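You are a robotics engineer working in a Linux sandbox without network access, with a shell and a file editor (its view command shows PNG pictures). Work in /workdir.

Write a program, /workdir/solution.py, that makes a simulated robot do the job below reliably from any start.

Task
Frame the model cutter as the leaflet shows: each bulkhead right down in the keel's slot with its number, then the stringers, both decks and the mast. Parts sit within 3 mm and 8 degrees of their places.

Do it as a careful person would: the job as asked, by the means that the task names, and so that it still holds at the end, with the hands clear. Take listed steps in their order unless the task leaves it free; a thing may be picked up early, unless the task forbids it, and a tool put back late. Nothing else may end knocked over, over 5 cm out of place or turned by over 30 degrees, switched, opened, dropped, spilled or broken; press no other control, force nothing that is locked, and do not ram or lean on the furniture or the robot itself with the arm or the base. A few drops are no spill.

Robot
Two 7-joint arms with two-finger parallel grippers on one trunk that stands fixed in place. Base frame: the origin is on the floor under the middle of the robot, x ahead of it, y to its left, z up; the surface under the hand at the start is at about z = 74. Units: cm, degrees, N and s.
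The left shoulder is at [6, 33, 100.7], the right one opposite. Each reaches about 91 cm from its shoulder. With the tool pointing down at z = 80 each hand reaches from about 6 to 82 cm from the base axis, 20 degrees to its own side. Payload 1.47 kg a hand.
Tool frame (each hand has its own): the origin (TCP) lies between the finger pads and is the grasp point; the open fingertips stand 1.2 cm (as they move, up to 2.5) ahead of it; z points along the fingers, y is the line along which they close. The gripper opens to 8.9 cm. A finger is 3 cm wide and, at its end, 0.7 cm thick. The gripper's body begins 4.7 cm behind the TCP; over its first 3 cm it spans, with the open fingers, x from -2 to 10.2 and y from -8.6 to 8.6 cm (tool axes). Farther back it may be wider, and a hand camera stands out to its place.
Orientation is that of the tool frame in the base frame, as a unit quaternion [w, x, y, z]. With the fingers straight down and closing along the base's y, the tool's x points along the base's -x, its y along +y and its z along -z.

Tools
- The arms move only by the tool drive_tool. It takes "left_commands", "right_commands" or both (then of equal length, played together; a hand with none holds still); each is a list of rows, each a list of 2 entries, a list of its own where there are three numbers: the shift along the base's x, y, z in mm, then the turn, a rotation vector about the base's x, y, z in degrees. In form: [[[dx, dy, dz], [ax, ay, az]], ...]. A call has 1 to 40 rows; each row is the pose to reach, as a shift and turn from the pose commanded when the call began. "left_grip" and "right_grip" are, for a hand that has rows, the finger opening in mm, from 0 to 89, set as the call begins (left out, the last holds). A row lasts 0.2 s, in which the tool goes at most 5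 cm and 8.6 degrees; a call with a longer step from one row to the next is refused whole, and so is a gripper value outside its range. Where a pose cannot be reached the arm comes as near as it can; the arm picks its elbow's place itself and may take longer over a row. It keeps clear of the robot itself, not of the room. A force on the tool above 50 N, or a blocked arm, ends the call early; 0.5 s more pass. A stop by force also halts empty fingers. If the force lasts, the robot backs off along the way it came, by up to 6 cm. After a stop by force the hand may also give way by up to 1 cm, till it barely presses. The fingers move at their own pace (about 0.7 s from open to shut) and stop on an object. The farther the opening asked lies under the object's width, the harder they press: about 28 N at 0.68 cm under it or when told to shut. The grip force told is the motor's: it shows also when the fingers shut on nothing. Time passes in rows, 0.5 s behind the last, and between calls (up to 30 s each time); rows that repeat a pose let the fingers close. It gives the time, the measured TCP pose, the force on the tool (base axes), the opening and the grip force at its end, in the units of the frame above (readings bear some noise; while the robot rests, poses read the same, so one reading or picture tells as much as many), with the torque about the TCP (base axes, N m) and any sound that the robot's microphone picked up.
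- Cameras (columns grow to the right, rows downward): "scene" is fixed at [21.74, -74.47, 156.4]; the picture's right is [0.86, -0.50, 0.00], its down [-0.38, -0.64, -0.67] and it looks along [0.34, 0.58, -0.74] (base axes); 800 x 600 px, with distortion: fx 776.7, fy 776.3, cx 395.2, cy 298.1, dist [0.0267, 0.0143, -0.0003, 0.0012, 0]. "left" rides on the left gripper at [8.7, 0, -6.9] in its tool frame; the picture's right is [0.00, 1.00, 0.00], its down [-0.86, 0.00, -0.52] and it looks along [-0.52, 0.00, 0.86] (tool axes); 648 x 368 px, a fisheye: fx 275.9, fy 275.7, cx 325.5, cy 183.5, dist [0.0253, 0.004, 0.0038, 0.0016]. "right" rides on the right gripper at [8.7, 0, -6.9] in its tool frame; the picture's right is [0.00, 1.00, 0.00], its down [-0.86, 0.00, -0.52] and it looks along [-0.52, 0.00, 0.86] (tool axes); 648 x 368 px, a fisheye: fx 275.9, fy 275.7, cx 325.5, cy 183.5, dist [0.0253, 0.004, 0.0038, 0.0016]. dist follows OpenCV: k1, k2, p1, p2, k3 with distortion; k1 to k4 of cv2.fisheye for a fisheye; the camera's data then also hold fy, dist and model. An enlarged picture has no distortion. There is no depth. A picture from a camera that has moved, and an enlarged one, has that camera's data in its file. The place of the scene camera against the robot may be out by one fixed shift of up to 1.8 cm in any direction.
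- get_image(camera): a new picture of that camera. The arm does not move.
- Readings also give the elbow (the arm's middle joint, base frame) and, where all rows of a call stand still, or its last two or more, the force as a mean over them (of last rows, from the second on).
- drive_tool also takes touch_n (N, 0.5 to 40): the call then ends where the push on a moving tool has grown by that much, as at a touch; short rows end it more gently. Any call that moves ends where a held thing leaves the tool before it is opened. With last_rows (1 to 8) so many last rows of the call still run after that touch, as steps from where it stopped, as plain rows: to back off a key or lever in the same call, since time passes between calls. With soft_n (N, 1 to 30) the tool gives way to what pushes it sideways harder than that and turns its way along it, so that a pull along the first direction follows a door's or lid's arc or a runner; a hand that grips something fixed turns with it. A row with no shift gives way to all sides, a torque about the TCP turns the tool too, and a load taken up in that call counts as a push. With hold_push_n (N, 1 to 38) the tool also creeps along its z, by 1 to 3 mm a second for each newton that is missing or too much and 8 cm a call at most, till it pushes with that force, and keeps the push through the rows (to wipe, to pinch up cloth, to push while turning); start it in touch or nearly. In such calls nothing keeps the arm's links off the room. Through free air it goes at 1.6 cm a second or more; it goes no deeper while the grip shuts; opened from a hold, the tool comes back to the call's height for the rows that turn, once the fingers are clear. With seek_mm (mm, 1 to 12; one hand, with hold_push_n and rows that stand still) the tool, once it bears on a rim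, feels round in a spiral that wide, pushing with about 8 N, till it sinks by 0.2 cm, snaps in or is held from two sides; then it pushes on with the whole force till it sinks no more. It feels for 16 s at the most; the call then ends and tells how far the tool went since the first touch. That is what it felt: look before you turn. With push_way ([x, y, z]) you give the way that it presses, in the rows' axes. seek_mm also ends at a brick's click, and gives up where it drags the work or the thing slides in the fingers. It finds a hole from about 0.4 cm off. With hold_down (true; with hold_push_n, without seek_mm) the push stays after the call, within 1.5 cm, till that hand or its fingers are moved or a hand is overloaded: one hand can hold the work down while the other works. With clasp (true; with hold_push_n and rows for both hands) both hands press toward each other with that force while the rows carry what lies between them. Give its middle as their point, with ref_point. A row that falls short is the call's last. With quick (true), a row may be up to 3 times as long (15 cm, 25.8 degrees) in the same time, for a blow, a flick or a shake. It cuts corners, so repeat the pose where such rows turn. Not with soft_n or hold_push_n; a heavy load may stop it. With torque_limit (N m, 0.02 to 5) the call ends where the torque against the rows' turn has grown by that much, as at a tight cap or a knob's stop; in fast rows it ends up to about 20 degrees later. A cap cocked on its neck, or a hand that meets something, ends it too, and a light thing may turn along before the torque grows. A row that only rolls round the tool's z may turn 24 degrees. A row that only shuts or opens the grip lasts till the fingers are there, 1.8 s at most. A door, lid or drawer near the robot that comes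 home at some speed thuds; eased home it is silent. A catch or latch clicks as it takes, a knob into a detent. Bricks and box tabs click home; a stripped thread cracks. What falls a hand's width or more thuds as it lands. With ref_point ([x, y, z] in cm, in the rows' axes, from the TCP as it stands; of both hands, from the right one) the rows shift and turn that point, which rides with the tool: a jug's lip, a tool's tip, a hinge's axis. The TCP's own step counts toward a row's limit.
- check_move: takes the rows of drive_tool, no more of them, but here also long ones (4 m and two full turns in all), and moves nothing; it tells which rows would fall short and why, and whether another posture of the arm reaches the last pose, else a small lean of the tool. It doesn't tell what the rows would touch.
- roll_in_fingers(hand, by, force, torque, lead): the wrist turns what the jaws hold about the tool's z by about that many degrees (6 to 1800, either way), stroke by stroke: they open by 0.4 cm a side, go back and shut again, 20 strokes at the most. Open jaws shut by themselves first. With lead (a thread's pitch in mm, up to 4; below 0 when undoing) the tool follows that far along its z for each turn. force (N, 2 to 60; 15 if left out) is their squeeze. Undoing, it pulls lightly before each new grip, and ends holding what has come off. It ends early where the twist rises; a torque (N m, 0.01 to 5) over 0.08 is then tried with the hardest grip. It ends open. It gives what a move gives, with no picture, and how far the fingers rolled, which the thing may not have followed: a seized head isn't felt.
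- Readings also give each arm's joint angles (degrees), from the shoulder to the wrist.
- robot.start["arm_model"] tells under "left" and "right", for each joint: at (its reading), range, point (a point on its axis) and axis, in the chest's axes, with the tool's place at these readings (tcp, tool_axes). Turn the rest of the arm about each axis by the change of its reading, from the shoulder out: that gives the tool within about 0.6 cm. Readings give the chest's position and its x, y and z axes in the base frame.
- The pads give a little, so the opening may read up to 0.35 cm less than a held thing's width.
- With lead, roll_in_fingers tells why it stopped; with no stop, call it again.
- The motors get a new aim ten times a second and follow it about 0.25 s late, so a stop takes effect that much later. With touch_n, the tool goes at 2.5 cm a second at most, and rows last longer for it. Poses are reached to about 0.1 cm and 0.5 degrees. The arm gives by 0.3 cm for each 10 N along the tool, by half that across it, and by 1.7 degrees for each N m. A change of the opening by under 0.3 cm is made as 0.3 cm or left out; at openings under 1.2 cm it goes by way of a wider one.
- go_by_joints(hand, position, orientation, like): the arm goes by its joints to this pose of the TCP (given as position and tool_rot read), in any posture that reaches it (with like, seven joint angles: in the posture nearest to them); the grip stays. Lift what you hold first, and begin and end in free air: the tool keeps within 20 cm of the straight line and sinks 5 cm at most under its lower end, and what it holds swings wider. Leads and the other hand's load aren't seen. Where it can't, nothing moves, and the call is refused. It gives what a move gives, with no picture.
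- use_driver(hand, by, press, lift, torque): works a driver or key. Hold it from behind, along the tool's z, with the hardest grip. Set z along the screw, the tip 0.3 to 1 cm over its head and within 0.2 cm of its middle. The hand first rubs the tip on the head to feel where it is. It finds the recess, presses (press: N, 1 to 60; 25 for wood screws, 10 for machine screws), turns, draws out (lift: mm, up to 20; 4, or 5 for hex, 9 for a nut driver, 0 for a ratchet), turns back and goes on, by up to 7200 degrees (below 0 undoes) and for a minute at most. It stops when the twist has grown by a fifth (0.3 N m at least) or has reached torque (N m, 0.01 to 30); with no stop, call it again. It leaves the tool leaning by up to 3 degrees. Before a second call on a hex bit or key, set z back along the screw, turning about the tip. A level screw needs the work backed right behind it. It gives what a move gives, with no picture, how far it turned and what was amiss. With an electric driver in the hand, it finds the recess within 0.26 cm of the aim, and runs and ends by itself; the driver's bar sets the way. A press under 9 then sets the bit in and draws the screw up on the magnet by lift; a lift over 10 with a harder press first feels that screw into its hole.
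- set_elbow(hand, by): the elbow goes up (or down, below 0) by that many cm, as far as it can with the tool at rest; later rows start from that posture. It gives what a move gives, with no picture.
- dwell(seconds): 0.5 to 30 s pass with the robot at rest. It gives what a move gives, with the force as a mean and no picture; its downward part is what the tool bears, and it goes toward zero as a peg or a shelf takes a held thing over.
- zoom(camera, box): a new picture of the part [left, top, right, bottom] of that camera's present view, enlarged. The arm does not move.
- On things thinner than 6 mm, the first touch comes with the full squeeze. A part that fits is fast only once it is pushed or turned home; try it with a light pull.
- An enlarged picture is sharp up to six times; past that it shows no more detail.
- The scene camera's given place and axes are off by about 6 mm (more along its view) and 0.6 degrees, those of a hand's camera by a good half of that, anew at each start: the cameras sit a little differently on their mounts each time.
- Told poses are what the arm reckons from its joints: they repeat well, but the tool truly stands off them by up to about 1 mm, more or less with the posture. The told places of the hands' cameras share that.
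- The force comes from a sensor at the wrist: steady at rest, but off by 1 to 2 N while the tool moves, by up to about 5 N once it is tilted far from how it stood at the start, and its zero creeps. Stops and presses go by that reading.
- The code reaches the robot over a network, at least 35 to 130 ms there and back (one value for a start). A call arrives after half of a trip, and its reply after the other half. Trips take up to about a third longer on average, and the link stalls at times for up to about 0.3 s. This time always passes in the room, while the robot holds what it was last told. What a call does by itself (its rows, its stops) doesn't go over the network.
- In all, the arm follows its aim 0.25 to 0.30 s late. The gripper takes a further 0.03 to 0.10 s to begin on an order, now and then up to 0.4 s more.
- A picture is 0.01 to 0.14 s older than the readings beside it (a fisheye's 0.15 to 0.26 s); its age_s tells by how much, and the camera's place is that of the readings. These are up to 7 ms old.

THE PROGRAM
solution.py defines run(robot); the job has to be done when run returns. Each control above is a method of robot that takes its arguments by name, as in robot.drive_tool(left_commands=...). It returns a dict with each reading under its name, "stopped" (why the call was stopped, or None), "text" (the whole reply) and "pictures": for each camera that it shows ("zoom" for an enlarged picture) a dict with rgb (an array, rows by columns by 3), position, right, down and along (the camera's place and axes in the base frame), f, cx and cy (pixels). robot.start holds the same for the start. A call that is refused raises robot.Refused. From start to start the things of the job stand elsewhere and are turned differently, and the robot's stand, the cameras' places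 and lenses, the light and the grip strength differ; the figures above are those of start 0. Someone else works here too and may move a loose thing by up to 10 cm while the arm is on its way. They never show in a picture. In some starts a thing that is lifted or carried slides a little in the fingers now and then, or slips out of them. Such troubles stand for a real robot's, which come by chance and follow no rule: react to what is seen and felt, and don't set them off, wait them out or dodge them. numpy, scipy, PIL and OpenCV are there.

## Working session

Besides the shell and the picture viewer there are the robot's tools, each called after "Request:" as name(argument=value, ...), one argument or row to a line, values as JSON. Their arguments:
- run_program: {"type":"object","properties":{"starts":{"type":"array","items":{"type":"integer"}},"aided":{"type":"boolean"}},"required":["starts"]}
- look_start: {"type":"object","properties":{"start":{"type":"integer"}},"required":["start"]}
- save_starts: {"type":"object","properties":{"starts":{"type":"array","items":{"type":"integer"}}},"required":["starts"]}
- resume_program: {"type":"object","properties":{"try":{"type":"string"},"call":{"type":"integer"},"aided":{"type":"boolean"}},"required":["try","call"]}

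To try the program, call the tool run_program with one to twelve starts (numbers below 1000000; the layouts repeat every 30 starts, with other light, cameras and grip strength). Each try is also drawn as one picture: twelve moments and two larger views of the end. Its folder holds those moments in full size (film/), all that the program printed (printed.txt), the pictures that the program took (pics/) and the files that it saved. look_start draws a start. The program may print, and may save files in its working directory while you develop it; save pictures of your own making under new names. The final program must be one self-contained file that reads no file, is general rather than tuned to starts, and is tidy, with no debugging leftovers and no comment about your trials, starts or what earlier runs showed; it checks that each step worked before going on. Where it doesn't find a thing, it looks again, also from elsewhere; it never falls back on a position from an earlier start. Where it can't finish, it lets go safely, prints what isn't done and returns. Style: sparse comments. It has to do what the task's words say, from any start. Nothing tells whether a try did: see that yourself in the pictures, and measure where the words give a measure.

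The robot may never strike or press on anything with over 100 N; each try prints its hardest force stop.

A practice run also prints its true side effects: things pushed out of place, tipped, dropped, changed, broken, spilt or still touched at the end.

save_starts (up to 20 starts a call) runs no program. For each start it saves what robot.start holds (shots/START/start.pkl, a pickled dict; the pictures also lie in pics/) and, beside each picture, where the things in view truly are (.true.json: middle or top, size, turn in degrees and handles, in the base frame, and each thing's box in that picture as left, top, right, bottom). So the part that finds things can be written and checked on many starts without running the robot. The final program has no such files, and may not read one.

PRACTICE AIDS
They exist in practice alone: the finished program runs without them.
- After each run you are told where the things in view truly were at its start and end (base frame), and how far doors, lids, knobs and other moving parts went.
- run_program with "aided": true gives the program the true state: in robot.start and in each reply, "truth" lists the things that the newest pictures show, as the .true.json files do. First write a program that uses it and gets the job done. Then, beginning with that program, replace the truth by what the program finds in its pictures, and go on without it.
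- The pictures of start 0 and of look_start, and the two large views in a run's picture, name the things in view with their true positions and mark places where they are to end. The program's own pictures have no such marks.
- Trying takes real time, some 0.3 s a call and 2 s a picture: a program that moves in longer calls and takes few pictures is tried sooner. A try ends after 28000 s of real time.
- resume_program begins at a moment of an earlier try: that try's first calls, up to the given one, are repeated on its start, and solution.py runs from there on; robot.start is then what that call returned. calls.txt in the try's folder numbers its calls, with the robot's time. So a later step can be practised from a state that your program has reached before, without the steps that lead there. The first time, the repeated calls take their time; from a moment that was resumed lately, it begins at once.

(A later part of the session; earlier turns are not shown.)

Request:
run_program(
  starts=[83,85,86,87,88,89,90,92,93,95,96,98],
)

```text
start 83: the program ran to its end; ended at 862 s after 430 calls; force stops 0; side effects: none; picture: runs/034_start83/film.png
truly, at the start (base frame, cm): cutter keel middle [52.0, -13.2, 78.6], turned -91.0 degrees; number one bulkhead middle [29.0, -14.4, 77.6], turned -98.0 degrees; number two bulkhead middle [38.5, -15.7, 78.1], turned -98.0 degrees; number three bulkhead middle [35.4, -3.4, 78.0], turned -98.0 degrees; number four bulkhead middle [32.2, -26.7, 78.0], turned -98.0 degrees; number five bulkhead middle [36.9, -27.4, 78.0], turned -98.0 degrees; number six bulkhead middle [30.6, -2.7, 78.0], turned -98.0 degrees; number seven bulkhead middle [40.1, -4.0, 77.9], turned -98.0 degrees; number eight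 bulkhead middle [27.4, -26.1, 78.1], turned -98.0 degrees; number nine bulkhead middle [33.8, -15.1, 77.5], turned -98.0 degrees; stringer middle [45.6, 13.7, 74.7], turned 7.0 degrees; stringer middle [49.5, -43.7, 74.7], turned -165.0 degrees; pointed fore deck middle [28.7, 15.3, 74.9], turned -57.0 degrees; blunt aft deck middle [33.1, -43.0, 74.9], turned 105.0 degrees; wooden mast middle [35.9, -34.5, 82.3], turned 82.0 degrees; mast middle [44.2, 24.8, 80.5], turned -90.0 degrees
truly, at the end (base frame, cm): cutter keel middle [52.0, -13.2, 78.6], turned -91.0 degrees; number one bulkhead middle [52.3, 2.8, 80.4], turned -1.0 degrees; number two bulkhead middle [52.2, -1.2, 80.4], turned -1.0 degrees; number three bulkhead middle [52.2, -5.2, 80.0], turned 179.0 degrees; number four bulkhead middle [52.1, -9.2, 80.0], turned -1.0 degrees; number five bulkhead middle [52.0, -13.2, 80.0], turned -1.0 degrees; number six bulkhead middle [51.9, -17.2, 80.0], turned 179.0 degrees; number seven bulkhead middle [51.8, -21.2, 80.0], turned 179.0 degrees; number eight bulkhead middle [51.8, -25.2, 80.5], turned -1.0 degrees; number nine bulkhead middle [51.7, -29.2, 80.4], turned 179.0 degrees; stringer middle [54.8, -13.4, 83.2], turned 89.0 degrees; stringer middle [49.2, -13.1, 83.2], turned 89.0 degrees; pointed fore deck middle [52.3, 1.7, 84.1], turned -91.0 degrees; blunt aft deck middle [51.7, -27.9, 84.1], turned -91.0 degrees; wooden mast middle [52.0, -11.2, 88.5], turned 179.0 degrees; funnel middle [31.3, 47.7, 76.7], turned 90.0 degrees
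the cutter is framed

start 85: the program ran to its end; ended at 960 s after 463 calls; force stops 0; side effects: none; picture: runs/034_start85/film.png
truly, at the start (base frame, cm): cutter keel middle [59.2, -10.8, 78.6], turned -94.0 degrees; number one bulkhead middle [35.0, -10.7, 77.6], turned -90.0 degrees; number two bulkhead middle [44.6, -10.7, 78.1], turned -90.0 degrees; number three bulkhead middle [39.8, 1.1, 78.0], turned -90.0 degrees; number four bulkhead middle [39.8, -22.5, 78.0], turned -90.0 degrees; number five bulkhead middle [44.6, -22.5, 78.0], turned -90.0 degrees; number six bulkhead middle [35.0, 1.1, 78.0], turned -90.0 degrees; number seven bulkhead middle [44.6, 1.1, 77.9], turned -90.0 degrees; number eight bulkhead middle [35.0, -22.5, 78.1], turned -90.0 degrees; number nine bulkhead middle [39.8, -10.7, 77.5], turned -90.0 degrees; stringer middle [59.0, 21.7, 74.7], turned -128.0 degrees; stringer middle [48.9, -41.6, 74.7], turned -144.0 degrees; pointed fore deck middle [41.8, 13.5, 74.9], turned 6.0 degrees; blunt aft deck middle [33.4, -38.3, 74.9], turned 105.0 degrees; wooden mast middle [44.6, -29.7, 82.3], turned 90.0 degrees; mast middle [44.4, 29.8, 80.5], turned -90.0 degrees
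truly, at the end (base frame, cm): cutter keel middle [59.2, -10.8, 78.6], turned -94.0 degrees; number one bulkhead middle [60.3, 5.2, 80.4], turned 176.0 degrees; number two bulkhead middle [60.0, 1.2, 80.4], turned 176.0 degrees; number three bulkhead middle [59.8, -2.8, 80.0], turned 177.0 degrees; number four bulkhead middle [59.5, -6.8, 80.0], turned -4.0 degrees; number five bulkhead middle [59.3, -10.8, 80.0], turned -4.0 degrees; number six bulkhead middle [59.0, -14.8, 80.0], turned 176.0 degrees; number seven bulkhead middle [58.7, -18.7, 80.0], turned 176.0 degrees; number eight bulkhead middle [58.5, -22.7, 80.5], turned -4.0 degrees; number nine bulkhead middle [58.2, -26.7, 80.4], turned -4.0 degrees; stringer middle [56.5, -10.6, 83.2], turned -94.0 degrees; stringer middle [62.1, -10.9, 83.2], turned 86.0 degrees; pointed fore deck middle [60.2, 4.1, 84.1], turned -94.0 degrees; blunt aft deck middle [58.3, -25.4, 84.1], turned -94.0 degrees; wooden mast middle [59.4, -8.8, 88.5], turned 176.0 degrees; funnel middle [36.3, 52.7, 76.7], turned 90.0 degrees
the aft deck was not as it had been
the cutter is framed

start 86: the program ran to its end; ended at 1033 s after 515 calls; force stops 0; side effects: none; picture: runs/034_start86/film.png
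truly, at the start (base frame, cm): cutter keel middle [54.5, -16.5, 78.6], turned -87.0 degrees; number one bulkhead middle [32.1, -10.0, 77.6], turned -94.0 degrees; number two bulkhead middle [41.7, -10.6, 78.1], turned -94.0 degrees; number three bulkhead middle [37.6, 1.5, 78.0], turned -94.0 degrees; number four bulkhead middle [36.1, -22.1, 78.0], turned -94.0 degrees; number five bulkhead middle [40.9, -22.4, 78.0], turned -94.0 degrees; number six bulkhead middle [32.8, 1.8, 78.0], turned -94.0 degrees; number seven bulkhead middle [42.4, 1.2, 77.9], turned -94.0 degrees; number eight bulkhead middle [31.3, -21.8, 78.1], turned -94.0 degrees; number nine bulkhead middle [36.9, -10.3, 77.5], turned -94.0 degrees; stringer middle [51.3, 11.9, 74.7], turned 170.0 degrees; stringer middle [45.2, -44.7, 74.7], turned 20.0 degrees; pointed fore deck middle [31.3, 17.7, 74.9], turned -169.0 degrees; blunt aft deck middle [28.5, -40.5, 74.9], turned 123.0 degrees; wooden mast middle [40.5, -29.6, 82.3], turned 86.0 degrees; mast middle [44.2, 24.8, 80.5], turned -90.0 degrees
truly, at the end (base frame, cm): cutter keel middle [54.5, -16.5, 78.6], turned -87.0 degrees; number one bulkhead middle [53.7, -0.5, 80.4], turned -177.0 degrees; number two bulkhead middle [53.9, -4.5, 80.4], turned -177.0 degrees; number three bulkhead middle [54.1, -8.5, 80.0], turned -178.0 degrees; number four bulkhead middle [54.3, -12.5, 80.0], turned 3.0 degrees; number five bulkhead middle [54.5, -16.5, 80.0], turned 3.0 degrees; number six bulkhead middle [54.7, -20.5, 80.0], turned 3.0 degrees; number seven bulkhead middle [54.9, -24.5, 80.0], turned 3.0 degrees; number eight bulkhead middle [55.1, -28.5, 80.5], turned -177.0 degrees; number nine bulkhead middle [55.3, -32.5, 80.4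], turned 3.0 degrees; stringer middle [57.3, -16.3, 83.2], turned 93.0 degrees; stringer middle [51.7, -16.6, 83.2], turned 93.0 degrees; pointed fore deck middle [53.8, -1.6, 84.1], turned -87.0 degrees; blunt aft deck middle [55.3, -31.2, 84.1], turned -87.0 degrees; wooden mast middle [54.4, -14.5, 88.5], turned 177.0 degrees; funnel middle [31.3, 47.7, 76.7], turned 90.0 degrees
the aft deck was not as it had been
the cutter is framed

start 87: the program ran to its end; ended at 889 s after 448 calls; force stops 0; side effects: none; picture: runs/034_start87/film.png
truly, at the start (base frame, cm): cutter keel middle [56.9, -13.6, 78.6], turned -96.0 degrees; number one bulkhead middle [32.9, -9.3, 77.6], turned -90.0 degrees; number two bulkhead middle [42.5, -9.2, 78.1], turned -90.0 degrees; number three bulkhead middle [37.6, 2.6, 78.0], turned -90.0 degrees; number four bulkhead middle [37.8, -21.0, 78.0], turned -90.0 degrees; number five bulkhead middle [42.6, -21.0, 78.0], turned -90.0 degrees; number six bulkhead middle [32.8, 2.5, 78.0], turned -90.0 degrees; number seven bulkhead middle [42.4, 2.6, 77.9], turned -90.0 degrees; number eight bulkhead middle [33.0, -21.1, 78.1], turned -90.0 degrees; number nine bulkhead middle [37.7, -9.2, 77.5], turned -90.0 degrees; stringer middle [56.8, 22.1, 74.7], turned -87.0 degrees; stringer middle [53.7, -41.6, 74.7], turned 24.0 degrees; pointed fore deck middle [30.3, 17.1, 74.9], turned 7.0 degrees; blunt aft deck middle [38.3, -38.0, 74.9], turned -157.0 degrees; wooden mast middle [42.6, -28.2, 82.3], turned 90.0 degrees; mast middle [44.4, 29.8, 80.5], turned -90.0 degrees
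truly, at the end (base frame, cm): cutter keel middle [56.9, -13.6, 78.6], turned -96.0 degrees; number one bulkhead middle [58.7, 2.3, 80.4], turned 174.0 degrees; number two bulkhead middle [58.2, -1.7, 80.4], turned 174.0 degrees; number three bulkhead middle [57.8, -5.7, 80.0], turned 174.0 degrees; number four bulkhead middle [57.3, -9.6, 80.0], turned -6.0 degrees; number five bulkhead middle [56.9, -13.6, 80.0], turned -6.0 degrees; number six bulkhead middle [56.5, -17.6, 80.0], turned 174.0 degrees; number seven bulkhead middle [56.0, -21.6, 80.0], turned 174.0 degrees; number eight bulkhead middle [55.6, -25.5, 80.5], turned -6.0 degrees; number nine bulkhead middle [55.2, -29.5, 80.4], turned -6.0 degrees; stringer middle [54.1, -13.4, 83.2], turned -96.0 degrees; stringer middle [59.7, -13.9, 83.2], turned -96.0 degrees; pointed fore deck middle [58.6, 1.1, 84.1], turned -96.0 degrees; blunt aft deck middle [55.3, -28.2, 84.1], turned -96.0 degrees; wooden mast middle [57.1, -11.7, 88.5], turned 173.0 degrees; funnel middle [36.3, 52.7, 76.7], turned 90.0 degrees
the cutter is framed

start 88: the program ran to its end; ended at 5581 s after 1553 calls; force stops 0; side effects: none; picture: runs/034_start88/film.png
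truly, at the start (base frame, cm): cutter keel middle [60.4, -14.6, 78.6], turned -93.0 degrees; number one bulkhead middle [36.0, -12.5, 77.6], turned -85.0 degrees; number two bulkhead middle [45.5, -11.6, 78.1], turned -85.0 degrees; number three bulkhead middle [39.7, -0.3, 78.0], turned -85.0 degrees; number four bulkhead middle [41.8, -23.8, 78.0], turned -85.0 degrees; number five bulkhead middle [46.6, -23.3, 78.0], turned -85.0 degrees; number six bulkhead middle [34.9, -0.7, 78.0], turned -85.0 degrees; number seven bulkhead middle [44.4, 0.2, 77.9], turned -85.0 degrees; number eight bulkhead middle [37.1, -24.2, 78.1], turned -85.0 degrees; number nine bulkhead middle [40.7, -12.0, 77.5], turned -85.0 degrees; stringer middle [62.2, 18.3, 74.7], turned -158.0 degrees; stringer middle [62.6, -41.4, 74.7], turned -6.0 degrees; pointed fore deck middle [46.1, 13.5, 74.9], turned 173.0 degrees; blunt aft deck middle [38.4, -39.5, 74.9], turned -115.0 degrees; wooden mast middle [47.3, -30.5, 82.3], turned 95.0 degrees; bulkhead rack middle [40.9, -13.5, 75.7], turned -85.0 degrees
truly, at the end (base frame, cm): cutter keel middle [60.4, -14.6, 78.6], turned -93.0 degrees; number one bulkhead middle [55.1, -2.8, 75.8], turned 131.0 degrees; number two bulkhead middle [60.9, -2.7, 80.4], turned 178.0 degrees; number three bulkhead middle [60.7, -6.7, 80.0], turned 177.0 degrees; number four bulkhead middle [60.6, -10.6, 80.0], turned -3.0 degrees; number five bulkhead middle [60.4, -14.6, 80.0], turned -3.0 degrees; number six bulkhead middle [60.2, -18.6, 80.0], turned 177.0 degrees; number seven bulkhead middle [60.0, -22.6, 80.0], turned 177.0 degrees; number eight bulkhead middle [59.8, -26.6, 80.5], turned 177.0 degrees; number nine bulkhead middle [59.6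, -30.6, 80.4], turned -3.0 degrees; stringer middle [62.2, 18.3, 74.7], turned -158.0 degrees; stringer middle [62.6, -41.4, 74.7], turned -6.0 degrees; pointed fore deck middle [46.1, 13.5, 74.9], turned 173.0 degrees; blunt aft deck middle [38.4, -39.5, 74.9], turned -115.0 degrees; wooden mast middle [47.2, -30.5, 82.3], turned 95.0 degrees; safety goggles middle [15.0, -65.0, 98.7], turned -180.0 degrees
the right arm did not get to its goal
cannot find the bulkhead 1
the bulkhead 5 was not lifted: stopped in row 6 (right hand): the held thing left the tool; the commanded pose is now the measured one
the bulkhead 1 was not as it had been
cannot find the bulkhead 1
cannot find the bulkhead 1
giving up: a part cannot be fitted
not done: bulkhead 1, first stringer, second stringer, fore deck, aft deck, mast

start 89: the program ran to its end; ended at 995 s after 490 calls; force stops 0; side effects: none; picture: runs/034_start89/film.png
truly, at the start (base frame, cm): cutter keel middle [57.6, -9.0, 78.6], turned -90.0 degrees; number one bulkhead middle [36.3, -13.6, 77.6], turned -89.0 degrees; number two bulkhead middle [45.9, -13.4, 78.1], turned -89.0 degrees; number three bulkhead middle [40.8, -1.7, 78.0], turned -89.0 degrees; number four bulkhead middle [41.4, -25.3, 78.0], turned -89.0 degrees; number five bulkhead middle [46.2, -25.2, 78.0], turned -89.0 degrees; number six bulkhead middle [36.0, -1.8, 78.0], turned -89.0 degrees; number seven bulkhead middle [45.6, -1.6, 77.9], turned -89.0 degrees; number eight bulkhead middle [36.6, -25.4, 78.1], turned -89.0 degrees; number nine bulkhead middle [41.1, -13.5, 77.5], turned -89.0 degrees; stringer middle [46.0, 20.3, 74.7], turned 174.0 degrees; stringer middle [59.6, -41.8, 74.7], turned 22.0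 degrees; pointed fore deck middle [36.8, 9.9, 74.9], turned 2.0 degrees; blunt aft deck middle [33.2, -39.4, 74.9], turned 92.0 degrees; wooden mast middle [46.3, -32.4, 82.3], turned 91.0 degrees; mast middle [49.2, 29.8, 80.5], turned -90.0 degrees
truly, at the end (base frame, cm): cutter keel middle [57.6, -9.0, 78.6], turned -90.0 degrees; number one bulkhead middle [57.5, 7.0, 80.4], turned 1.0 degrees; number two bulkhead middle [57.6, 3.0, 80.4], turned 0.0 degrees; number three bulkhead middle [57.6, -1.0, 80.0], turned -179.0 degrees; number four bulkhead middle [57.6, -5.0, 80.0], turned 1.0 degrees; number five bulkhead middle [57.6, -9.0, 80.0], turned 1.0 degrees; number six bulkhead middle [57.7, -13.0, 80.0], turned -179.0 degrees; number seven bulkhead middle [57.7, -17.0, 80.0], turned -179.0 degrees; number eight bulkhead middle [57.8, -21.0, 80.5], turned -180.0 degrees; number nine bulkhead middle [57.8, -25.0, 80.4], turned -180.0 degrees; stringer middle [54.9, -9.0, 83.2], turned -90.0 degrees; stringer middle [60.5, -8.9, 83.2], turned 90.0 degrees; pointed fore deck middle [57.6, 5.9, 84.1], turned -90.0 degrees; blunt aft deck middle [57.8, -23.7, 84.1], turned -90.0 degrees; wooden mast middle [57.6, -7.0, 88.5], turned -180.0 degrees; funnel middle [36.3, 52.7, 76.7], turned 90.0 degrees
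the bulkhead 4 was not lifted: stopped in row 5 (right hand): the held thing left the tool; the commanded pose is now the measured one
the cutter is framed

start 90: the program ran to its end; ended at 927 s after 461 calls; force stops 0; side effects: none; picture: runs/034_start90/film.png
truly, at the start (base frame, cm): cutter keel middle [56.5, -9.3, 78.6], turned -95.0 degrees; number one bulkhead middle [32.6, -10.3, 77.6], turned -97.0 degrees; number two bulkhead middle [42.1, -11.4, 78.1], turned -97.0 degrees; number three bulkhead middle [38.7, 0.9, 78.0], turned -97.0 degrees; number four bulkhead middle [36.0, -22.5, 78.0], turned -97.0 degrees; number five bulkhead middle [40.8, -23.1, 78.0], turned -97.0 degrees; number six bulkhead middle [34.0, 1.5, 78.0], turned -97.0 degrees; number seven bulkhead middle [43.5, 0.3, 77.9], turned -97.0 degrees; number eight bulkhead middle [31.2, -22.0, 78.1], turned -97.0 degrees; number nine bulkhead middle [37.4, -10.8, 77.5], turned -97.0 degrees; stringer middle [49.3, 19.6, 74.7], turned -17.0 degrees; stringer middle [73.3, -37.1, 74.7], turned -24.0 degrees; pointed fore deck middle [33.3, 14.0, 74.9], turned -19.0 degrees; blunt aft deck middle [42.2, -39.5, 74.9], turned -123.0 degrees; wooden mast middle [39.9, -30.2, 82.3], turned 83.0 degrees; mast middle [44.4, 29.8, 80.5], turned -90.0 degrees
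truly, at the end (base frame, cm): cutter keel middle [56.5, -9.3, 78.6], turned -95.0 degrees; number one bulkhead middle [58.0, 6.6, 80.4], turned -5.0 degrees; number two bulkhead middle [57.6, 2.7, 80.4], turned -5.0 degrees; number three bulkhead middle [57.3, -1.3, 80.0], turned 175.0 degrees; number four bulkhead middle [56.9, -5.3, 80.0], turned -6.0 degrees; number five bulkhead middle [56.5, -9.3, 80.0], turned -6.0 degrees; number six bulkhead middle [56.1, -13.3, 80.0], turned 174.0 degrees; number seven bulkhead middle [55.8, -17.2, 80.0], turned 174.0 degrees; number eight bulkhead middle [55.4, -21.2, 80.5], turned -5.0 degrees; number nine bulkhead middle [55.0, -25.2, 80.4], turned -5.0 degrees; stringer middle [59.3, -9.6, 83.2], turned -95.0 degrees; stringer middle [53.7, -9.0, 83.2], turned 85.0 degrees; pointed fore deck middle [57.9, 5.5, 84.1], turned -95.0 degrees; blunt aft deck middle [55.2, -23.9, 84.1], turned -96.0 degrees; wooden mast middle [56.7, -7.2, 88.5], turned 175.0 degrees; funnel middle [36.3, 52.7, 76.7], turned 90.0 degrees
the fore deck was not lifted: stopped in row 12 (left hand): the held thing left the tool; the commanded pose is now the measured one
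the cutter is framed

start 92: the program ran to its end; ended at 956 s after 462 calls; force stops 0; side effects: none; picture: runs/034_start92/film.png
truly, at the start (base frame, cm): cutter keel middle [53.2, -13.7, 78.6], turned -91.0 degrees; number one bulkhead middle [27.5, -13.4, 77.6], turned -102.0 degrees; number two bulkhead middle [36.9, -15.3, 78.1], turned -102.0 degrees; number three bulkhead middle [34.6, -2.8, 78.0], turned -102.0 degrees; number four bulkhead middle [29.8, -25.9, 78.0], turned -102.0 degrees; number five bulkhead middle [34.5, -26.9, 78.0], turned -102.0 degrees; number six bulkhead middle [29.9, -1.8, 78.0], turned -102.0 degrees; number seven bulkhead middle [39.3, -3.8, 77.9], turned -102.0 degrees; number eight bulkhead middle [25.1, -24.9, 78.1], turned -102.0 degrees; number nine bulkhead middle [32.2, -14.4, 77.5], turned -102.0 degrees; stringer middle [58.4, 17.7, 74.7], turned -40.0 degrees; stringer middle [46.6, -42.7, 74.7], turned 19.0 degrees; pointed fore deck middle [30.6, 16.2, 74.9], turned -61.0 degrees; blunt aft deck middle [28.4, -44.2, 74.9], turned 122.0 degrees; wooden mast middle [33.0, -33.9, 82.3], turned 78.0 degrees; mast middle [44.2, 24.8, 80.5], turned -90.0 degrees
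truly, at the end (base frame, cm): cutter keel middle [53.2, -13.7, 78.6], turned -91.0 degrees; number one bulkhead middle [53.6, 2.3, 80.4], turned -1.0 degrees; number two bulkhead middle [53.5, -1.8, 80.4], turned -1.0 degrees; number three bulkhead middle [53.3, -5.7, 80.0], turned 179.0 degrees; number four bulkhead middle [53.2, -9.7, 80.0], turned -1.0 degrees; number five bulkhead middle [53.1, -13.7, 80.0], turned -1.0 degrees; number six bulkhead middle [53.0, -17.7, 80.0], turned 179.0 degrees; number seven bulkhead middle [52.9, -21.7, 80.0], turned 179.0 degrees; number eight bulkhead middle [52.9, -25.7, 80.5], turned -1.0 degrees; number nine bulkhead middle [52.8, -29.8, 80.4], turned 178.0 degrees; stringer middle [50.4, -13.7, 83.2], turned 89.0 degrees; stringer middle [55.9, -13.8, 83.2], turned -91.0 degrees; pointed fore deck middle [53.6, 1.1, 84.1], turned -91.0 degrees; blunt aft deck middle [52.8, -28.4, 84.1], turned -91.0 degrees; wooden mast middle [53.2, -11.8, 88.5], turned 178.0 degrees; funnel middle [31.3, 47.7, 76.7], turned 90.0 degrees
the cutter is framed

start 93: the program ran to its end; ended at 875 s after 423 calls; force stops 0; side effects: none; picture: runs/034_start93/film.png
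truly, at the start (base frame, cm): cutter keel middle [63.9, -22.2, 78.6], turned -90.0 degrees; number one bulkhead middle [38.2, -19.5, 77.6], turned -79.0 degrees; number two bulkhead middle [47.6, -17.5, 78.1], turned -79.0 degrees; number three bulkhead middle [40.5, -6.9, 78.0], turned -79.0 degrees; number four bulkhead middle [45.2, -30.1, 78.0], turned -79.0 degrees; number five bulkhead middle [49.9, -29.1, 78.0], turned -79.0 degrees; number six bulkhead middle [35.8, -7.9, 78.0], turned -79.0 degrees; number seven bulkhead middle [45.2, -6.0, 77.9], turned -79.0 degrees; number eight bulkhead middle [40.5, -31.0, 78.1], turned -79.0 degrees; number nine bulkhead middle [42.9, -18.5, 77.5], turned -79.0 degrees; stringer middle [73.2, 6.6, 74.7], turned 164.0 degrees; stringer middle [55.9, -49.4, 74.7], turned -161.0 degrees; pointed fore deck middle [49.4, 7.4, 74.9], turned 111.0 degrees; blunt aft deck middle [40.5, -46.1, 74.9], turned 176.0 degrees; wooden mast middle [51.4, -36.2, 82.3], turned 101.0 degrees; mast middle [49.4, 19.8, 80.5], turned -90.0 degrees
truly, at the end (base frame, cm): cutter keel middle [63.9, -22.2, 78.6], turned -90.0 degrees; number one bulkhead middle [63.9, -6.2, 80.4], turned 180.0 degrees; number two bulkhead middle [63.9, -10.2, 80.4], turned -180.0 degrees; number three bulkhead middle [63.9, -14.2, 80.0], turned 180.0 degrees; number four bulkhead middle [63.9, -18.2, 80.0], turned 0.0 degrees; number five bulkhead middle [63.9, -22.2, 80.0], turned 180.0 degrees; number six bulkhead middle [63.9, -26.2, 80.0], turned 0.0 degrees; number seven bulkhead middle [63.9, -30.2, 80.0], turned 0.0 degrees; number eight bulkhead middle [63.9, -34.2, 80.5], turned 180.0 degrees; number nine bulkhead middle [63.9, -38.2,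 80.4], turned 0.0 degrees; stringer middle [61.1, -22.2, 83.2], turned -90.0 degrees; stringer middle [66.7, -22.3, 83.2], turned 90.0 degrees; pointed fore deck middle [63.9, -7.3, 84.1], turned -90.0 degrees; blunt aft deck middle [63.9, -36.9, 84.1], turned -90.0 degrees; wooden mast middle [63.9, -20.2, 88.5], turned 179.0 degrees; funnel middle [41.3, 42.7, 76.7], turned 90.0 degrees
the cutter is framed

start 95: the program ran to its end; ended at 922 s after 442 calls; force stops 0; side effects: none; picture: runs/034_start95/film.png
truly, at the start (base frame, cm): cutter keel middle [56.0, -10.9, 78.6], turned -92.0 degrees; number one bulkhead middle [31.4, -4.1, 77.6], turned -99.0 degrees; number two bulkhead middle [40.9, -5.5, 78.1], turned -99.0 degrees; number three bulkhead middle [38.0, 6.9, 78.0], turned -99.0 degrees; number four bulkhead middle [34.3, -16.5, 78.0], turned -99.0 degrees; number five bulkhead middle [39.0, -17.2, 78.0], turned -99.0 degrees; number six bulkhead middle [33.2, 7.6, 78.0], turned -99.0 degrees; number seven bulkhead middle [42.7, 6.1, 77.9], turned -99.0 degrees; number eight bulkhead middle [29.6, -15.7, 78.1], turned -99.0 degrees; number nine bulkhead middle [36.1, -4.8, 77.5], turned -99.0 degrees; stringer middle [58.5, 17.3, 74.7], turned -17.0 degrees; stringer middle [64.4, -40.7, 74.7], turned 169.0 degrees; pointed fore deck middle [41.9, 20.7, 74.9], turned -144.0 degrees; blunt aft deck middle [37.3, -35.8, 74.9], turned -59.0 degrees; wooden mast middle [37.9, -24.3, 82.3], turned 81.0 degrees; mast middle [44.4, 29.8, 80.5], turned -90.0 degrees
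truly, at the end (base frame, cm): cutter keel middle [56.0, -10.9, 78.6], turned -92.0 degrees; number one bulkhead middle [56.5, 5.1, 80.4], turned -180.0 degrees; number two bulkhead middle [56.4, 1.1, 80.4], turned 179.0 degrees; number three bulkhead middle [56.3, -2.9, 80.0], turned 177.0 degrees; number four bulkhead middle [56.2, -6.9, 80.0], turned -2.0 degrees; number five bulkhead middle [56.1, -10.9, 80.0], turned -2.0 degrees; number six bulkhead middle [55.9, -14.8, 80.0], turned 178.0 degrees; number seven bulkhead middle [55.8, -18.9, 80.0], turned 178.0 degrees; number eight bulkhead middle [55.7, -22.9, 80.5], turned -2.0 degrees; number nine bulkhead middle [55.6, -26.9, 80.5], turned -2.0 degrees; stringer middle [58.8, -10.9, 83.2], turned -92.0 degrees; stringer middle [53.3, -10.7, 83.2], turned 88.0 degrees; pointed fore deck middle [56.5, 4.0, 84.1], turned -91.0 degrees; blunt aft deck middle [55.6, -25.5, 84.1], turned -92.0 degrees; wooden mast middle [56.1, -8.8, 88.5], turned -137.0 degrees; funnel middle [36.3, 52.7, 76.7], turned 90.0 degrees
the cutter is framed

start 96: the program ran to its end; ended at 909 s after 437 calls; force stops 0; side effects: none; picture: runs/034_start96/film.png
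truly, at the start (base frame, cm): cutter keel middle [61.8, -15.8, 78.6], turned -90.0 degrees; number one bulkhead middle [37.3, -14.1, 77.6], turned -85.0 degrees; number two bulkhead middle [46.9, -13.3, 78.1], turned -85.0 degrees; number three bulkhead middle [41.1, -2.0, 78.0], turned -85.0 degrees; number four bulkhead middle [43.1, -25.5, 78.0], turned -85.0 degrees; number five bulkhead middle [47.9, -25.1, 78.0], turned -85.0 degrees; number six bulkhead middle [36.3, -2.4, 78.0], turned -85.0 degrees; number seven bulkhead middle [45.9, -1.6, 77.9], turned -85.0 degrees; number eight bulkhead middle [38.3, -25.9, 78.1], turned -85.0 degrees; number nine bulkhead middle [42.1, -13.7, 77.5], turned -85.0 degrees; stringer middle [57.4, 14.5, 74.7], turned -155.0 degrees; stringer middle [60.5, -45.6, 74.7], turned -149.0 degrees; pointed fore deck middle [41.4, 14.6, 74.9], turned 0.0 degrees; blunt aft deck middle [44.5, -42.9, 74.9], turned -109.0 degrees; wooden mast middle [48.5, -32.2, 82.3], turned 95.0 degrees; mast middle [49.4, 24.8, 80.5], turned -90.0 degrees
truly, at the end (base frame, cm): cutter keel middle [61.8, -15.8, 78.6], turned -90.0 degrees; number one bulkhead middle [61.9, 0.2, 80.4], turned 180.0 degrees; number two bulkhead middle [61.9, -3.8, 80.4], turned 180.0 degrees; number three bulkhead middle [61.8, -7.8, 80.0], turned 180.0 degrees; number four bulkhead middle [61.8, -11.8, 80.0], turned 0.0 degrees; number five bulkhead middle [61.8, -15.8, 80.0], turned 0.0 degrees; number six bulkhead middle [61.8, -19.8, 80.0], turned 180.0 degrees; number seven bulkhead middle [61.8, -23.8, 80.0], turned 0.0 degrees; number eight bulkhead middle [61.8, -27.8, 80.5], turned 180.0 degrees; number nine bulkhead middle [61.8, -31.8, 80.4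], turned 0.0 degrees; stringer middle [64.6, -15.8, 83.2], turned -90.0 degrees; stringer middle [59.1, -15.7, 83.2], turned 90.0 degrees; pointed fore deck middle [61.9, -0.9, 84.1], turned -90.0 degrees; blunt aft deck middle [61.9, -30.5, 84.1], turned -90.0 degrees; wooden mast middle [61.8, -13.7, 88.5], turned 180.0 degrees; funnel middle [41.3, 47.7, 76.7], turned 90.0 degrees
the cutter is framed

start 98: the program ran to its end; ended at 1198 s after 566 calls; force stops 0; side effects: none; picture: runs/034_start98/film.png
truly, at the start (base frame, cm): cutter keel middle [50.7, -16.5, 78.6], turned -86.0 degrees; number one bulkhead middle [26.9, -13.2, 77.6], turned -85.0 degrees; number two bulkhead middle [36.4, -12.3, 78.1], turned -85.0 degrees; number three bulkhead middle [30.6, -1.0, 78.0], turned -85.0 degrees; number four bulkhead middle [32.7, -24.5, 78.0], turned -85.0 degrees; number five bulkhead middle [37.5, -24.1, 78.0], turned -85.0 degrees; number six bulkhead middle [25.8, -1.4, 78.0], turned -85.0 degrees; number seven bulkhead middle [35.4, -0.6, 77.9], turned -85.0 degrees; number eight bulkhead middle [27.9, -24.9, 78.1], turned -85.0 degrees; number nine bulkhead middle [31.6, -12.7, 77.5], turned -85.0 degrees; stringer middle [52.4, 15.5, 74.7], turned 167.0 degrees; stringer middle [33.4, -47.7, 74.7], turned 178.0 degrees; pointed fore deck middle [34.8, 13.4, 74.9], turned -29.0 degrees; blunt aft deck middle [35.2, -40.8, 74.9], turned -89.0 degrees; wooden mast middle [38.1, -31.2, 82.3], turned 95.0 degrees; mast middle [44.2, 24.8, 80.5], turned -90.0 degrees
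truly, at the end (base frame, cm): cutter keel middle [50.7, -16.5, 78.6], turned -86.0 degrees; number one bulkhead middle [49.7, -0.6, 80.4], turned -176.0 degrees; number two bulkhead middle [50.0, -4.6, 80.4], turned -176.0 degrees; number three bulkhead middle [50.2, -8.6, 80.0], turned -177.0 degrees; number four bulkhead middle [50.4, -12.5, 80.0], turned 3.0 degrees; number five bulkhead middle [50.7, -16.5, 80.0], turned 3.0 degrees; number six bulkhead middle [50.9, -20.5, 80.0], turned 3.0 degrees; number seven bulkhead middle [51.2, -24.5, 80.0], turned 3.0 degrees; number eight bulkhead middle [51.4, -28.5, 80.5], turned 3.0 degrees; number nine bulkhead middle [51.7, -32.5, 80.4], turned 3.0 degrees; stringer middle [53.5, -16.4, 83.2], turned 94.0 degrees; stringer middle [47.9, -16.7, 83.2], turned -86.0 degrees; pointed fore deck middle [49.8, -1.7, 84.1], turned -86.0 degrees; blunt aft deck middle [51.6, -31.2, 84.1], turned -86.0 degrees; wooden mast middle [50.5, -14.4, 88.5], turned -176.0 degrees; funnel middle [31.3, 47.7, 76.7], turned 90.0 degrees
the right arm did not get to its goal
the cutter is framed
```

View /workdir/runs/034_start88/film.png

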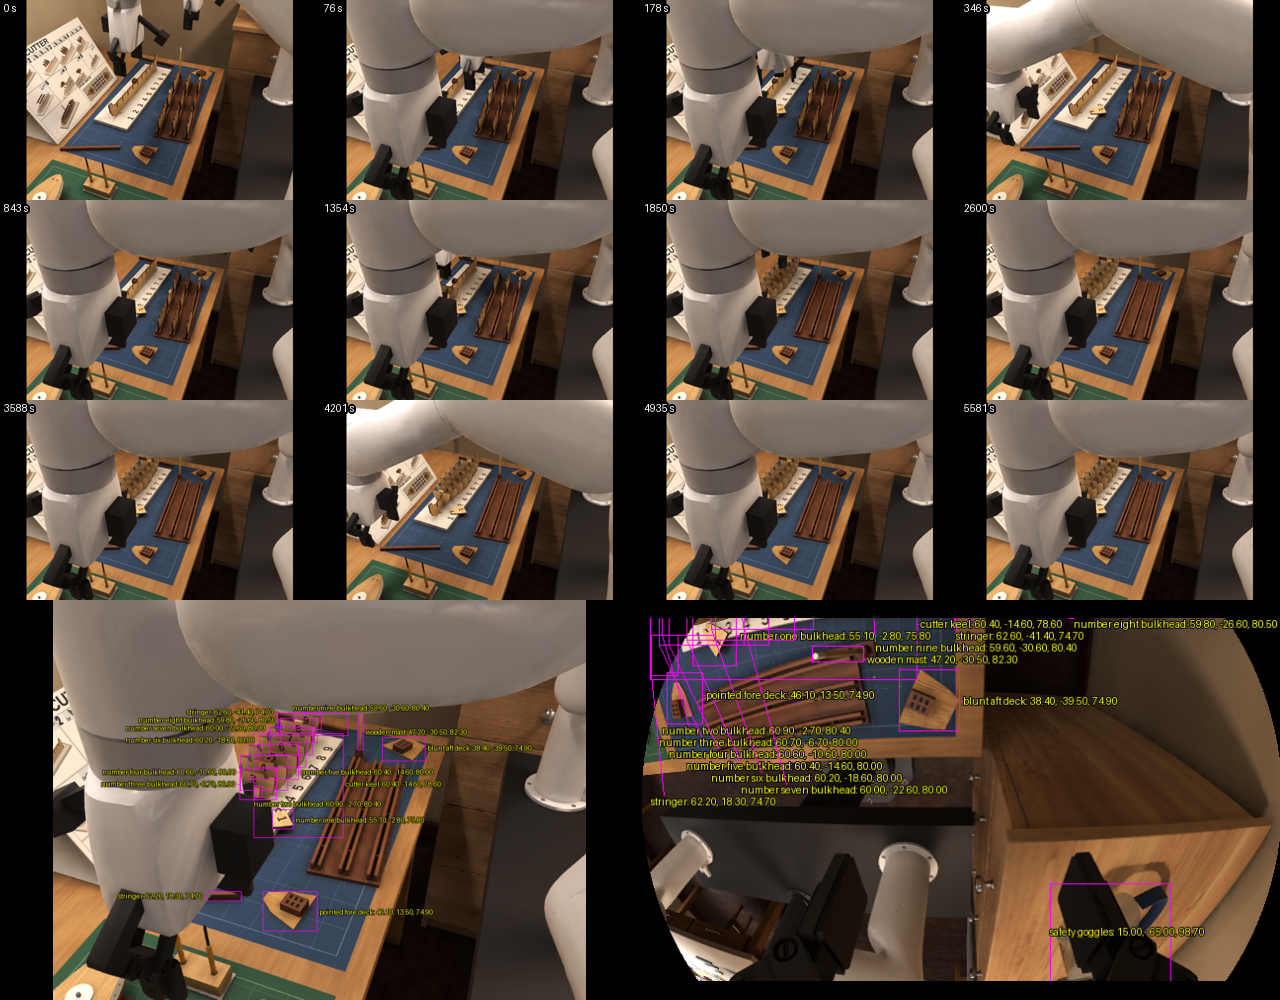

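```bash
cd /workdir; ls runs/034_start88 runs/034_start88/film; ls runs/034_start88/pics | wc -l; sed -n 1,110p runs/034_start88/calls.txt | cut -c1-220
```

```text
runs/034_start88:
calls.txt
film
film.png
pics
printed.txt
solution.py

runs/034_start88/film:
00_0s.png
01_76s.png
02_178s.png
03_346s.png
04_843s.png
05_1354s.png
06_1850s.png
07_2600s.png
08_3588s.png
09_4201s.png
10_4935s.png
11_5581s.png
928
1 6.9 s go_by_joints
2 8.2 s drive_tool
3 12.4 s go_by_joints
4 13.6 s drive_tool
5 13.8 s get_image
6 16.6 s go_by_joints
7 17.9 s drive_tool
8 21.0 s go_by_joints
9 22.2 s drive_tool
10 22.3 s zoom
11 25.6 s go_by_joints
12 26.8 s drive_tool
13 27.0 s zoom
14 31.1 s go_by_joints
15 32.3 s drive_tool
16 32.5 s zoom
17 35.8 s go_by_joints
18 37.0 s drive_tool
19 37.2 s zoom
20 42.4 s go_by_joints
21 43.6 s drive_tool
22 47.4 s go_by_joints
23 48.6 s drive_tool
24 48.8 s zoom
25 52.4 s go_by_joints
26 53.6 s drive_tool
27 53.7 s zoom
28 57.4 s go_by_joints
29 58.6 s drive_tool
30 58.8 s zoom
31 62.2 s go_by_joints
32 63.4 s drive_tool
33 63.5 s zoom
34 68.6 s go_by_joints
35 69.8 s drive_tool
36 69.9 s get_image
37 72.2 s go_by_joints
38 73.4 s drive_tool
39 73.5 s get_image
40 76.2 s go_by_joints
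41 77.4 s drive_tool
42 77.6 s zoom
43 82.3 s go_by_joints
44 84.3 s drive_tool
45 84.5 s zoom
46 87.9 s go_by_joints
47 89.1 s drive_tool
48 89.2 s zoom
49 93.1 s go_by_joints
50 94.4 s drive_tool
51 94.5 s get_image
52 95.4 s zoom
53 96.6 s zoom
54 99.7 s zoom
55 103.4 s go_by_joints
56 104.6 s drive_tool
57 104.7 s get_image
58 106.9 s zoom
59 109.7 s go_by_joints
60 112.6 s drive_tool
61 113.6 s drive_tool
62 113.8 s zoom
63 116.7 s drive_tool
64 120.9 s drive_tool
65 122.2 s drive_tool
66 125.2 s drive_tool
67 126.8 s drive_tool
68 131.7 s go_by_joints
69 133.4 s drive_tool
70 137.0 s go_by_joints
71 138.2 s drive_tool
72 138.4 s zoom
73 141.7 s go_by_joints
74 142.9 s drive_tool
75 143.0 s zoom
76 148.4 s go_by_joints
77 149.7 s drive_tool
78 149.8 s zoom
79 166.6 s go_by_joints
80 167.8 s drive_tool
81 167.9 s zoom
82 171.2 s go_by_joints
83 172.5 s drive_tool
84 172.6 s zoom
85 178.1 s go_by_joints
86 179.3 s drive_tool
87 179.4 s zoom
88 198.2 s go_by_joints
89 199.4 s drive_tool
90 199.5 s zoom
91 202.4 s go_by_joints
92 203.6 s drive_tool
93 203.8 s zoom
94 209.2 s go_by_joints
95 210.4 s drive_tool
96 210.6 s zoom
97 234.1 s go_by_joints
98 235.3 s drive_tool
99 235.4 s zoom
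100 238.7 s go_by_joints
101 240.0 s drive_tool
102 240.1 s zoom
103 245.6 s go_by_joints
104 246.8 s drive_tool
105 246.9 s zoom
106 266.8 s go_by_joints
107 268.0 s drive_tool
108 268.1 s zoom
109 271.4 s go_by_joints
110 272.7 s drive_tool
```

```bash
cd /workdir; ls runs/034_start88/pics | sed -n 1,90p | tr '\n' ' '; cat dev/rec.py; cat dev/full.py; cat dev/common.py; cat dev/sv.py
```

```text
000_left.json 000_left.png 000_right.json 000_right.png 000_scene.json 000_scene.png 007_right.json 007_right.png 013_zoom.json 013_zoom.png 017_zoom.json 017_zoom.png 021_zoom.json 021_zoom.png 025_zoom.json 025_zoom.png 032_zoom.json 032_zoom.png 036_zoom.json 036_zoom.png 040_zoom.json 040_zoom.png 043_zoom.json 043_zoom.png 047_right.json 047_right.png 050_right.json 050_right.png 054_zoom.json 054_zoom.png 058_zoom.json 058_zoom.png 062_zoom.json 062_zoom.png 066_right.json 066_right.png 067_zoom.json 067_zoom.png 068_zoom.json 068_zoom.png 069_zoom.json 069_zoom.png 073_right.json 073_right.png 074_zoom.json 074_zoom.png 080_zoom.json 080_zoom.png 092_zoom.json 092_zoom.png 096_zoom.json 096_zoom.png 1001_zoom.json 1001_zoom.png 1008_zoom.json 1008_zoom.png 100_zoom.json 100_zoom.png 1011_zoom.json 1011_zoom.png 1015_zoom.json 1015_zoom.png 1018_zoom.json 1018_zoom.png 1021_zoom.json 1021_zoom.png 1025_zoom.json 1025_zoom.png 1028_zoom.json 1028_zoom.png 1031_zoom.json 1031_zoom.png 1035_zoom.json 1035_zoom.png 1038_zoom.json 1038_zoom.png 1041_zoom.json 1041_zoom.png 1044_zoom.json 1044_zoom.png 1047_zoom.json 1047_zoom.png 104_zoom.json 104_zoom.png 1050_zoom.json 1050_zoom.png 1053_zoom.json 1053_zoom.png 1056_zoom.json 1056_zoom.png 

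import pickle as _pk, time as _time, sys as _sys, traceback as _tb
LOG=[]; WORLD=[]
_look=Arm.look
Arm.force=property(lambda s:np.array(s.readings[s.side+"_ft_force"]))
def _rec(self,points=None,tag=None):
    v=_look(self,points)
    f=_sys._getframe(1)
    while f.f_code.co_name.startswith('<'): f=f.f_back
    b=WORLD[0]; o=b.other(self)
    LOG.append(dict(tag=tag or f.f_code.co_name,hand=self.side,pic=v.picture,told=v.told,mount=self.mount.copy(),tool=self.pose,opening=self.opening,time=self.readings['time'],truth=self.readings.get('truth'),
        world={t.name:(t.pose,getattr(t.holder,'name',getattr(t.holder,'side',None))) for t in b.known()},other=(o.pose,o.opening),points=points))
    return v
Arm.look=_rec
def save(): _pk.dump(LOG,open('log.pkl','wb'))
np.set_printoptions(precision=2,suppress=True,linewidth=200,legacy='1.25')
def show(T): return np.r_[T[:3,3],rotvec(T)]
def _fmt(x):
    if isinstance(x,tuple): return '('+' '.join(map(_fmt,x))+')'
    if isinstance(x,np.ndarray): return '['+' '.join(f'{v:.2f}'.rstrip('0').rstrip('.') for v in x.ravel())+']'
    return f'{x:.2f}' if isinstance(x,float) else str(x)
def note(*a):
    open('notes.txt','a').write(f'[{len(LOG)-1} {WORLD[0].right.readings["time"]:.0f}] '+' '.join(map(_fmt,a))[:260]+'\n')
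def with_drops(b,drops,seed):
    """drops: {part name: [modes]}; a mode is lift, way or hover."""
    rng=np.random.default_rng(seed); travel=b.travel; grasp=b.grasp
    def let_go(arm,part,mode):
        note('DROP',part.name,mode,part.centre); arm.grip(arm.opening+1.5); arm.grip(0); raise Trouble('dropped for the test')
    def _grasp(arm,part,grip):
        ok=grasp(arm,part,grip)
        if ok and drops.get(part.name,[0])[:1]==['lift'] and b.other(arm).opening>8:
            drops[part.name].pop(0); arm.move(shift(rng.uniform(-.5,.5),rng.uniform(-.5,.5),0)@shift(z=rng.uniform(5,9))@arm.aim) if not arm.move(shift(z=3)@arm.aim) else 0; let_go(arm,part,'lift')
        return ok
    def _travel(arm,goal):
        for part in b.on(arm):
            if drops.get(part.name):
                mode=drops[part.name].pop(0)
                if mode=='way':
                    s=rng.uniform(.05,.95); a=arm.aim; g=turned(a,turn(s*rotvec(goal@inverse(a)))); g[:3,3]=a[:3,3]+s*(goal-a)[:3,3]
                    g=shift(z=CRUISE-apply(g,box_corners(b.outline(arm)))[:,2].min())@g
                    if arm.reaches(g): goal=g
                travel(arm,goal); let_go(arm,part,mode)
        return travel(arm,goal)
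    b.travel=_travel; b.grasp=_grasp
def dev_run(robot,job):
    b=Builder(robot); WORLD.append(b); t0=_time.process_time()
    try: job(b)
    except Trouble as t: print('GAVE UP',t)
    except Exception: print(_tb.format_exc()[-700:])
    except Budget: print("OVER BUDGET")
    finally: save(); print(len(LOG),'pics',round(_time.process_time()-t0),'s cpu')
class Budget(BaseException): pass
BUDGET=[260]
_rec0=Arm.look
def _rec1(self,points=None):
    if len(LOG)>BUDGET[0]: raise Budget
    f=_sys._getframe(1)
    while f.f_code.co_name.startswith('<'): f=f.f_back
    return _rec0(self,points,f.f_code.co_name)
Arm.look=_rec1
_run=run
def run(robot):
    t0=_time.process_time()
    try: _run(robot)
    except Exception: print(_tb.format_exc()[-700:])
    except Budget: print("OVER BUDGET")
    finally: save(); print(len(LOG),'pics',round(_time.process_time()-t0),'s cpu')
import pickle,sys,os,time,glob
for f in sorted(glob.glob('/workdir/src/[a-z]_*.py')): exec(compile(open(f).read(),f,'exec'))
np.set_printoptions(precision=3,suppress=True,linewidth=170)
def load(run): return pickle.load(open(f'/workdir/runs/{run}/log.pkl','rb'))
def draw(view,shape,pose,others=None,s=1.5,im=None,crop=None):
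    if im is None: im=cv2.resize((255*(view.rgb/255)**.7).astype(np.uint8),None,fx=s,fy=s,interpolation=cv2.INTER_CUBIC)
    e,uv,n=view.trace(shape,pose,others); off,w=view.snap(uv,n,2)
    for p,o,ww in zip(uv,off,w):
        c=(0,255,0) if abs(o)<1 and ww>.3 else (255,0,0)
        cv2.circle(im,tuple((((p+.5)*s-.5)*16).astype(int)),12,c,-1,cv2.LINE_AA,4)
    return im
def grid(ims,cols,f='/workdir/dev/m.png',maxw=2000):
    h=max(i.shape[0] for i in ims);w=max(i.shape[1] for i in ims);rows=-(-len(ims)//cols)
    W=np.zeros((h*rows,w*cols,3),np.uint8)
    for k,i in enumerate(ims): W[k//cols*h:k//cols*h+i.shape[0],k%cols*w:k%cols*w+i.shape[1]]=i
    if W.shape[1]>maxw: W=cv2.resize(W,None,fx=maxw/W.shape[1],fy=maxw/W.shape[1],interpolation=cv2.INTER_AREA)
    cv2.imwrite(f,W[...,::-1])
def ortho(view,frame,ra,rb,s=60):
    ga=np.arange(ra[0],ra[1],1/s); gb=np.arange(rb[1],rb[0],-1/s)
    P=np.stack(np.broadcast_arrays(ga[None],gb[:,None],0.),-1)
    uv=view.project(apply(frame,P)).astype(np.float32)
    return cv2.remap(view.rgb,uv,None,cv2.INTER_CUBIC),view.covers(uv,1)
def ruled(im,ra,rb,s,step=1.):
    im=(255*(np.clip(im,0,255)/255.)**.7).astype(np.uint8); ov=im.copy()
    for x in np.arange(np.ceil(ra[0]),ra[1],step):
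        a=int(round((x-ra[0])*s)); cv2.line(ov,(a,0),(a,im.shape[0]),(0,255,255),1)
        for i in (im,ov): cv2.putText(i,f'{x:g}',(a+2,12),0,.4,(255,255,0))
    for y in np.arange(np.ceil(rb[0]),rb[1],step):
        a=int(round((rb[1]-y)*s)); cv2.line(ov,(0,a),(im.shape[1],a),(0,255,255),1)
        for i in (im,ov): cv2.putText(i,f'{y:g}',(2,a-2),0,.4,(255,255,0))
    return cv2.addWeighted(im,.7,ov,.3,0)
def shape_fit(views,poses,build,q,keys,reach=2,rounds=2,verbose=True):
    """Refines the parameters of a shape, the views and poses held fixed."""
    q=dict(q)
    for _ in range(rounds):
        s=build(q); counts=[]
        orig=Shape._edge
        def rec(self,a,b,f,g,w=1):
            r=orig(self,a,b,f,g,w); counts.append(len(r)); return r
        Shape._edge=rec; s=build(q); Shape._edge=orig
        def again(qq):
            it=iter(counts)
            def fixed(self,a,b,f,g,w=1):
                n=next(it); rows=np.empty((n,4,3)); rows[:,0]=a+(np.arange(n)[:,None]+.5)/n*(b-a); rows[:,1:]=unit(b-a),f,g; return rows
            Shape._edge=fixed; r=build(qq); Shape._edge=orig; return r.edges[:,0]
        P0=s.edges[:,0]; D=np.stack([(again({**q,k:q[k]+1e-3})-P0)/1e-3 for k in keys],-1)
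        idx={tuple(r.ravel().round(6)):i for i,r in enumerate(s.edges)}
        F=[]
        for v,T in zip(views,poses):
            e,uv,n=v.trace(s,T); off,w=v.snap(uv,n,reach)
            F.append((np.array([idx[tuple(r.ravel().round(6))] for r in e],int),n,(uv*n).sum(1)+off,w))
        def res(x):
            P=P0+D@x
            return np.concatenate([(v.project(apply(T,P[i]))*n).sum(1)-t for v,T,(i,n,t,w) in zip(views,poses,F)]),np.concatenate([f[3] for f in F])
        x=solve(res,np.zeros(len(keys)),np.full(len(keys),.3),reach/2)
        for k,d in zip(keys,x): q[k]+=d
    if verbose: print({k:round(float(q[k]),3) for k in keys})
    return q
def calib(views,shape,pose,mount,reaches=(12,8,4,2),prior=None):
    prior=vec(2,2,.01,.01,.01,3, .5,.5,.5,.6,.6,.6) if prior is None else prior
    x=np.zeros(12); m0=mount.copy()
    for reach in reaches:
        mount[:]=m0@twist(x[6:]); F=[pairs(v,shape,pose@twist(x[:6]),None,reach) for v in views]
        def res(x):
            mount[:]=m0@twist(x[6:]); T=pose@twist(x[:6])
            return np.concatenate([(v.project(apply(T,p))*n).sum(1)-t for v,(p,n,t,w) in zip(views,F)]),np.concatenate([f[3] for f in F])
        x=solve(res,x,prior,reach/2)
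    mount[:]=m0@twist(x[6:])
    return pose@twist(x[:6])
def show(T): return np.r_[T[:3,3],rotvec(T)]
import json
def truth(s):
    T={}
    for c in ('scene','left','right'):
        for t in json.load(open(f'/workdir/shots/{s%30}/pics/000_{c}.true.json'))['things']: T[(t['name'],tuple(t['centre']))]=t
    return list(T.values())
def fingers_of(e):
    f=Shape()
    for low,high in hand_boxes(e['opening'])[-8:]: f.block(rectangle(low[0]-.1,high[0]+.1,low[1]-.06,high[1]+.06),low[2],high[2]+.1)
    return Shape().add(f,e['tool'])
def view_of(e): return View(e['pic'],e.get('told',camera_frame(e['pic'])),e['mount'],fingers_of(e))
exec(open('/workdir/dev/common.py').read())
L=load(sys.argv[1]); cols=int(sys.argv[2]); ims=[]
shapes={f'bulkhead {n}':bulkhead_shape(n) for n in BULKHEADS}
shapes.update({'first stringer':stringer_shape(),'second stringer':stringer_shape(),'mast':mast_shape(),'keel':keel_shape(),'rack':rack_shape(),
 'fore deck':deck_shape([(-3.7, 0.8), (-1.1, 2.5), (3.7, 3.8)], 1.75),'aft deck':deck_shape([(-3.5, 4.4), (1.3, 3.4), (3.5, 2.6)], -1.55)})
for i in sys.argv[3:]:
    raw=i.endswith('r'); e=L[int(i.rstrip('rk'))]
    im=(255*(e['pic']['rgb']/255)**.7).astype(np.uint8)
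    if not raw and 'part' in e: im=draw(view_of(e),shapes[e['name']],e['part'],s=1,im=im)
    if i.endswith('k'): im=draw(view_of(e),shapes['keel'],e['keel'],s=1,im=im)
    cv2.putText(im,i+' '+e['tag'],(5,20),0,.6,(0,255,255),2); ims.append(im)
grid(ims,cols)
```

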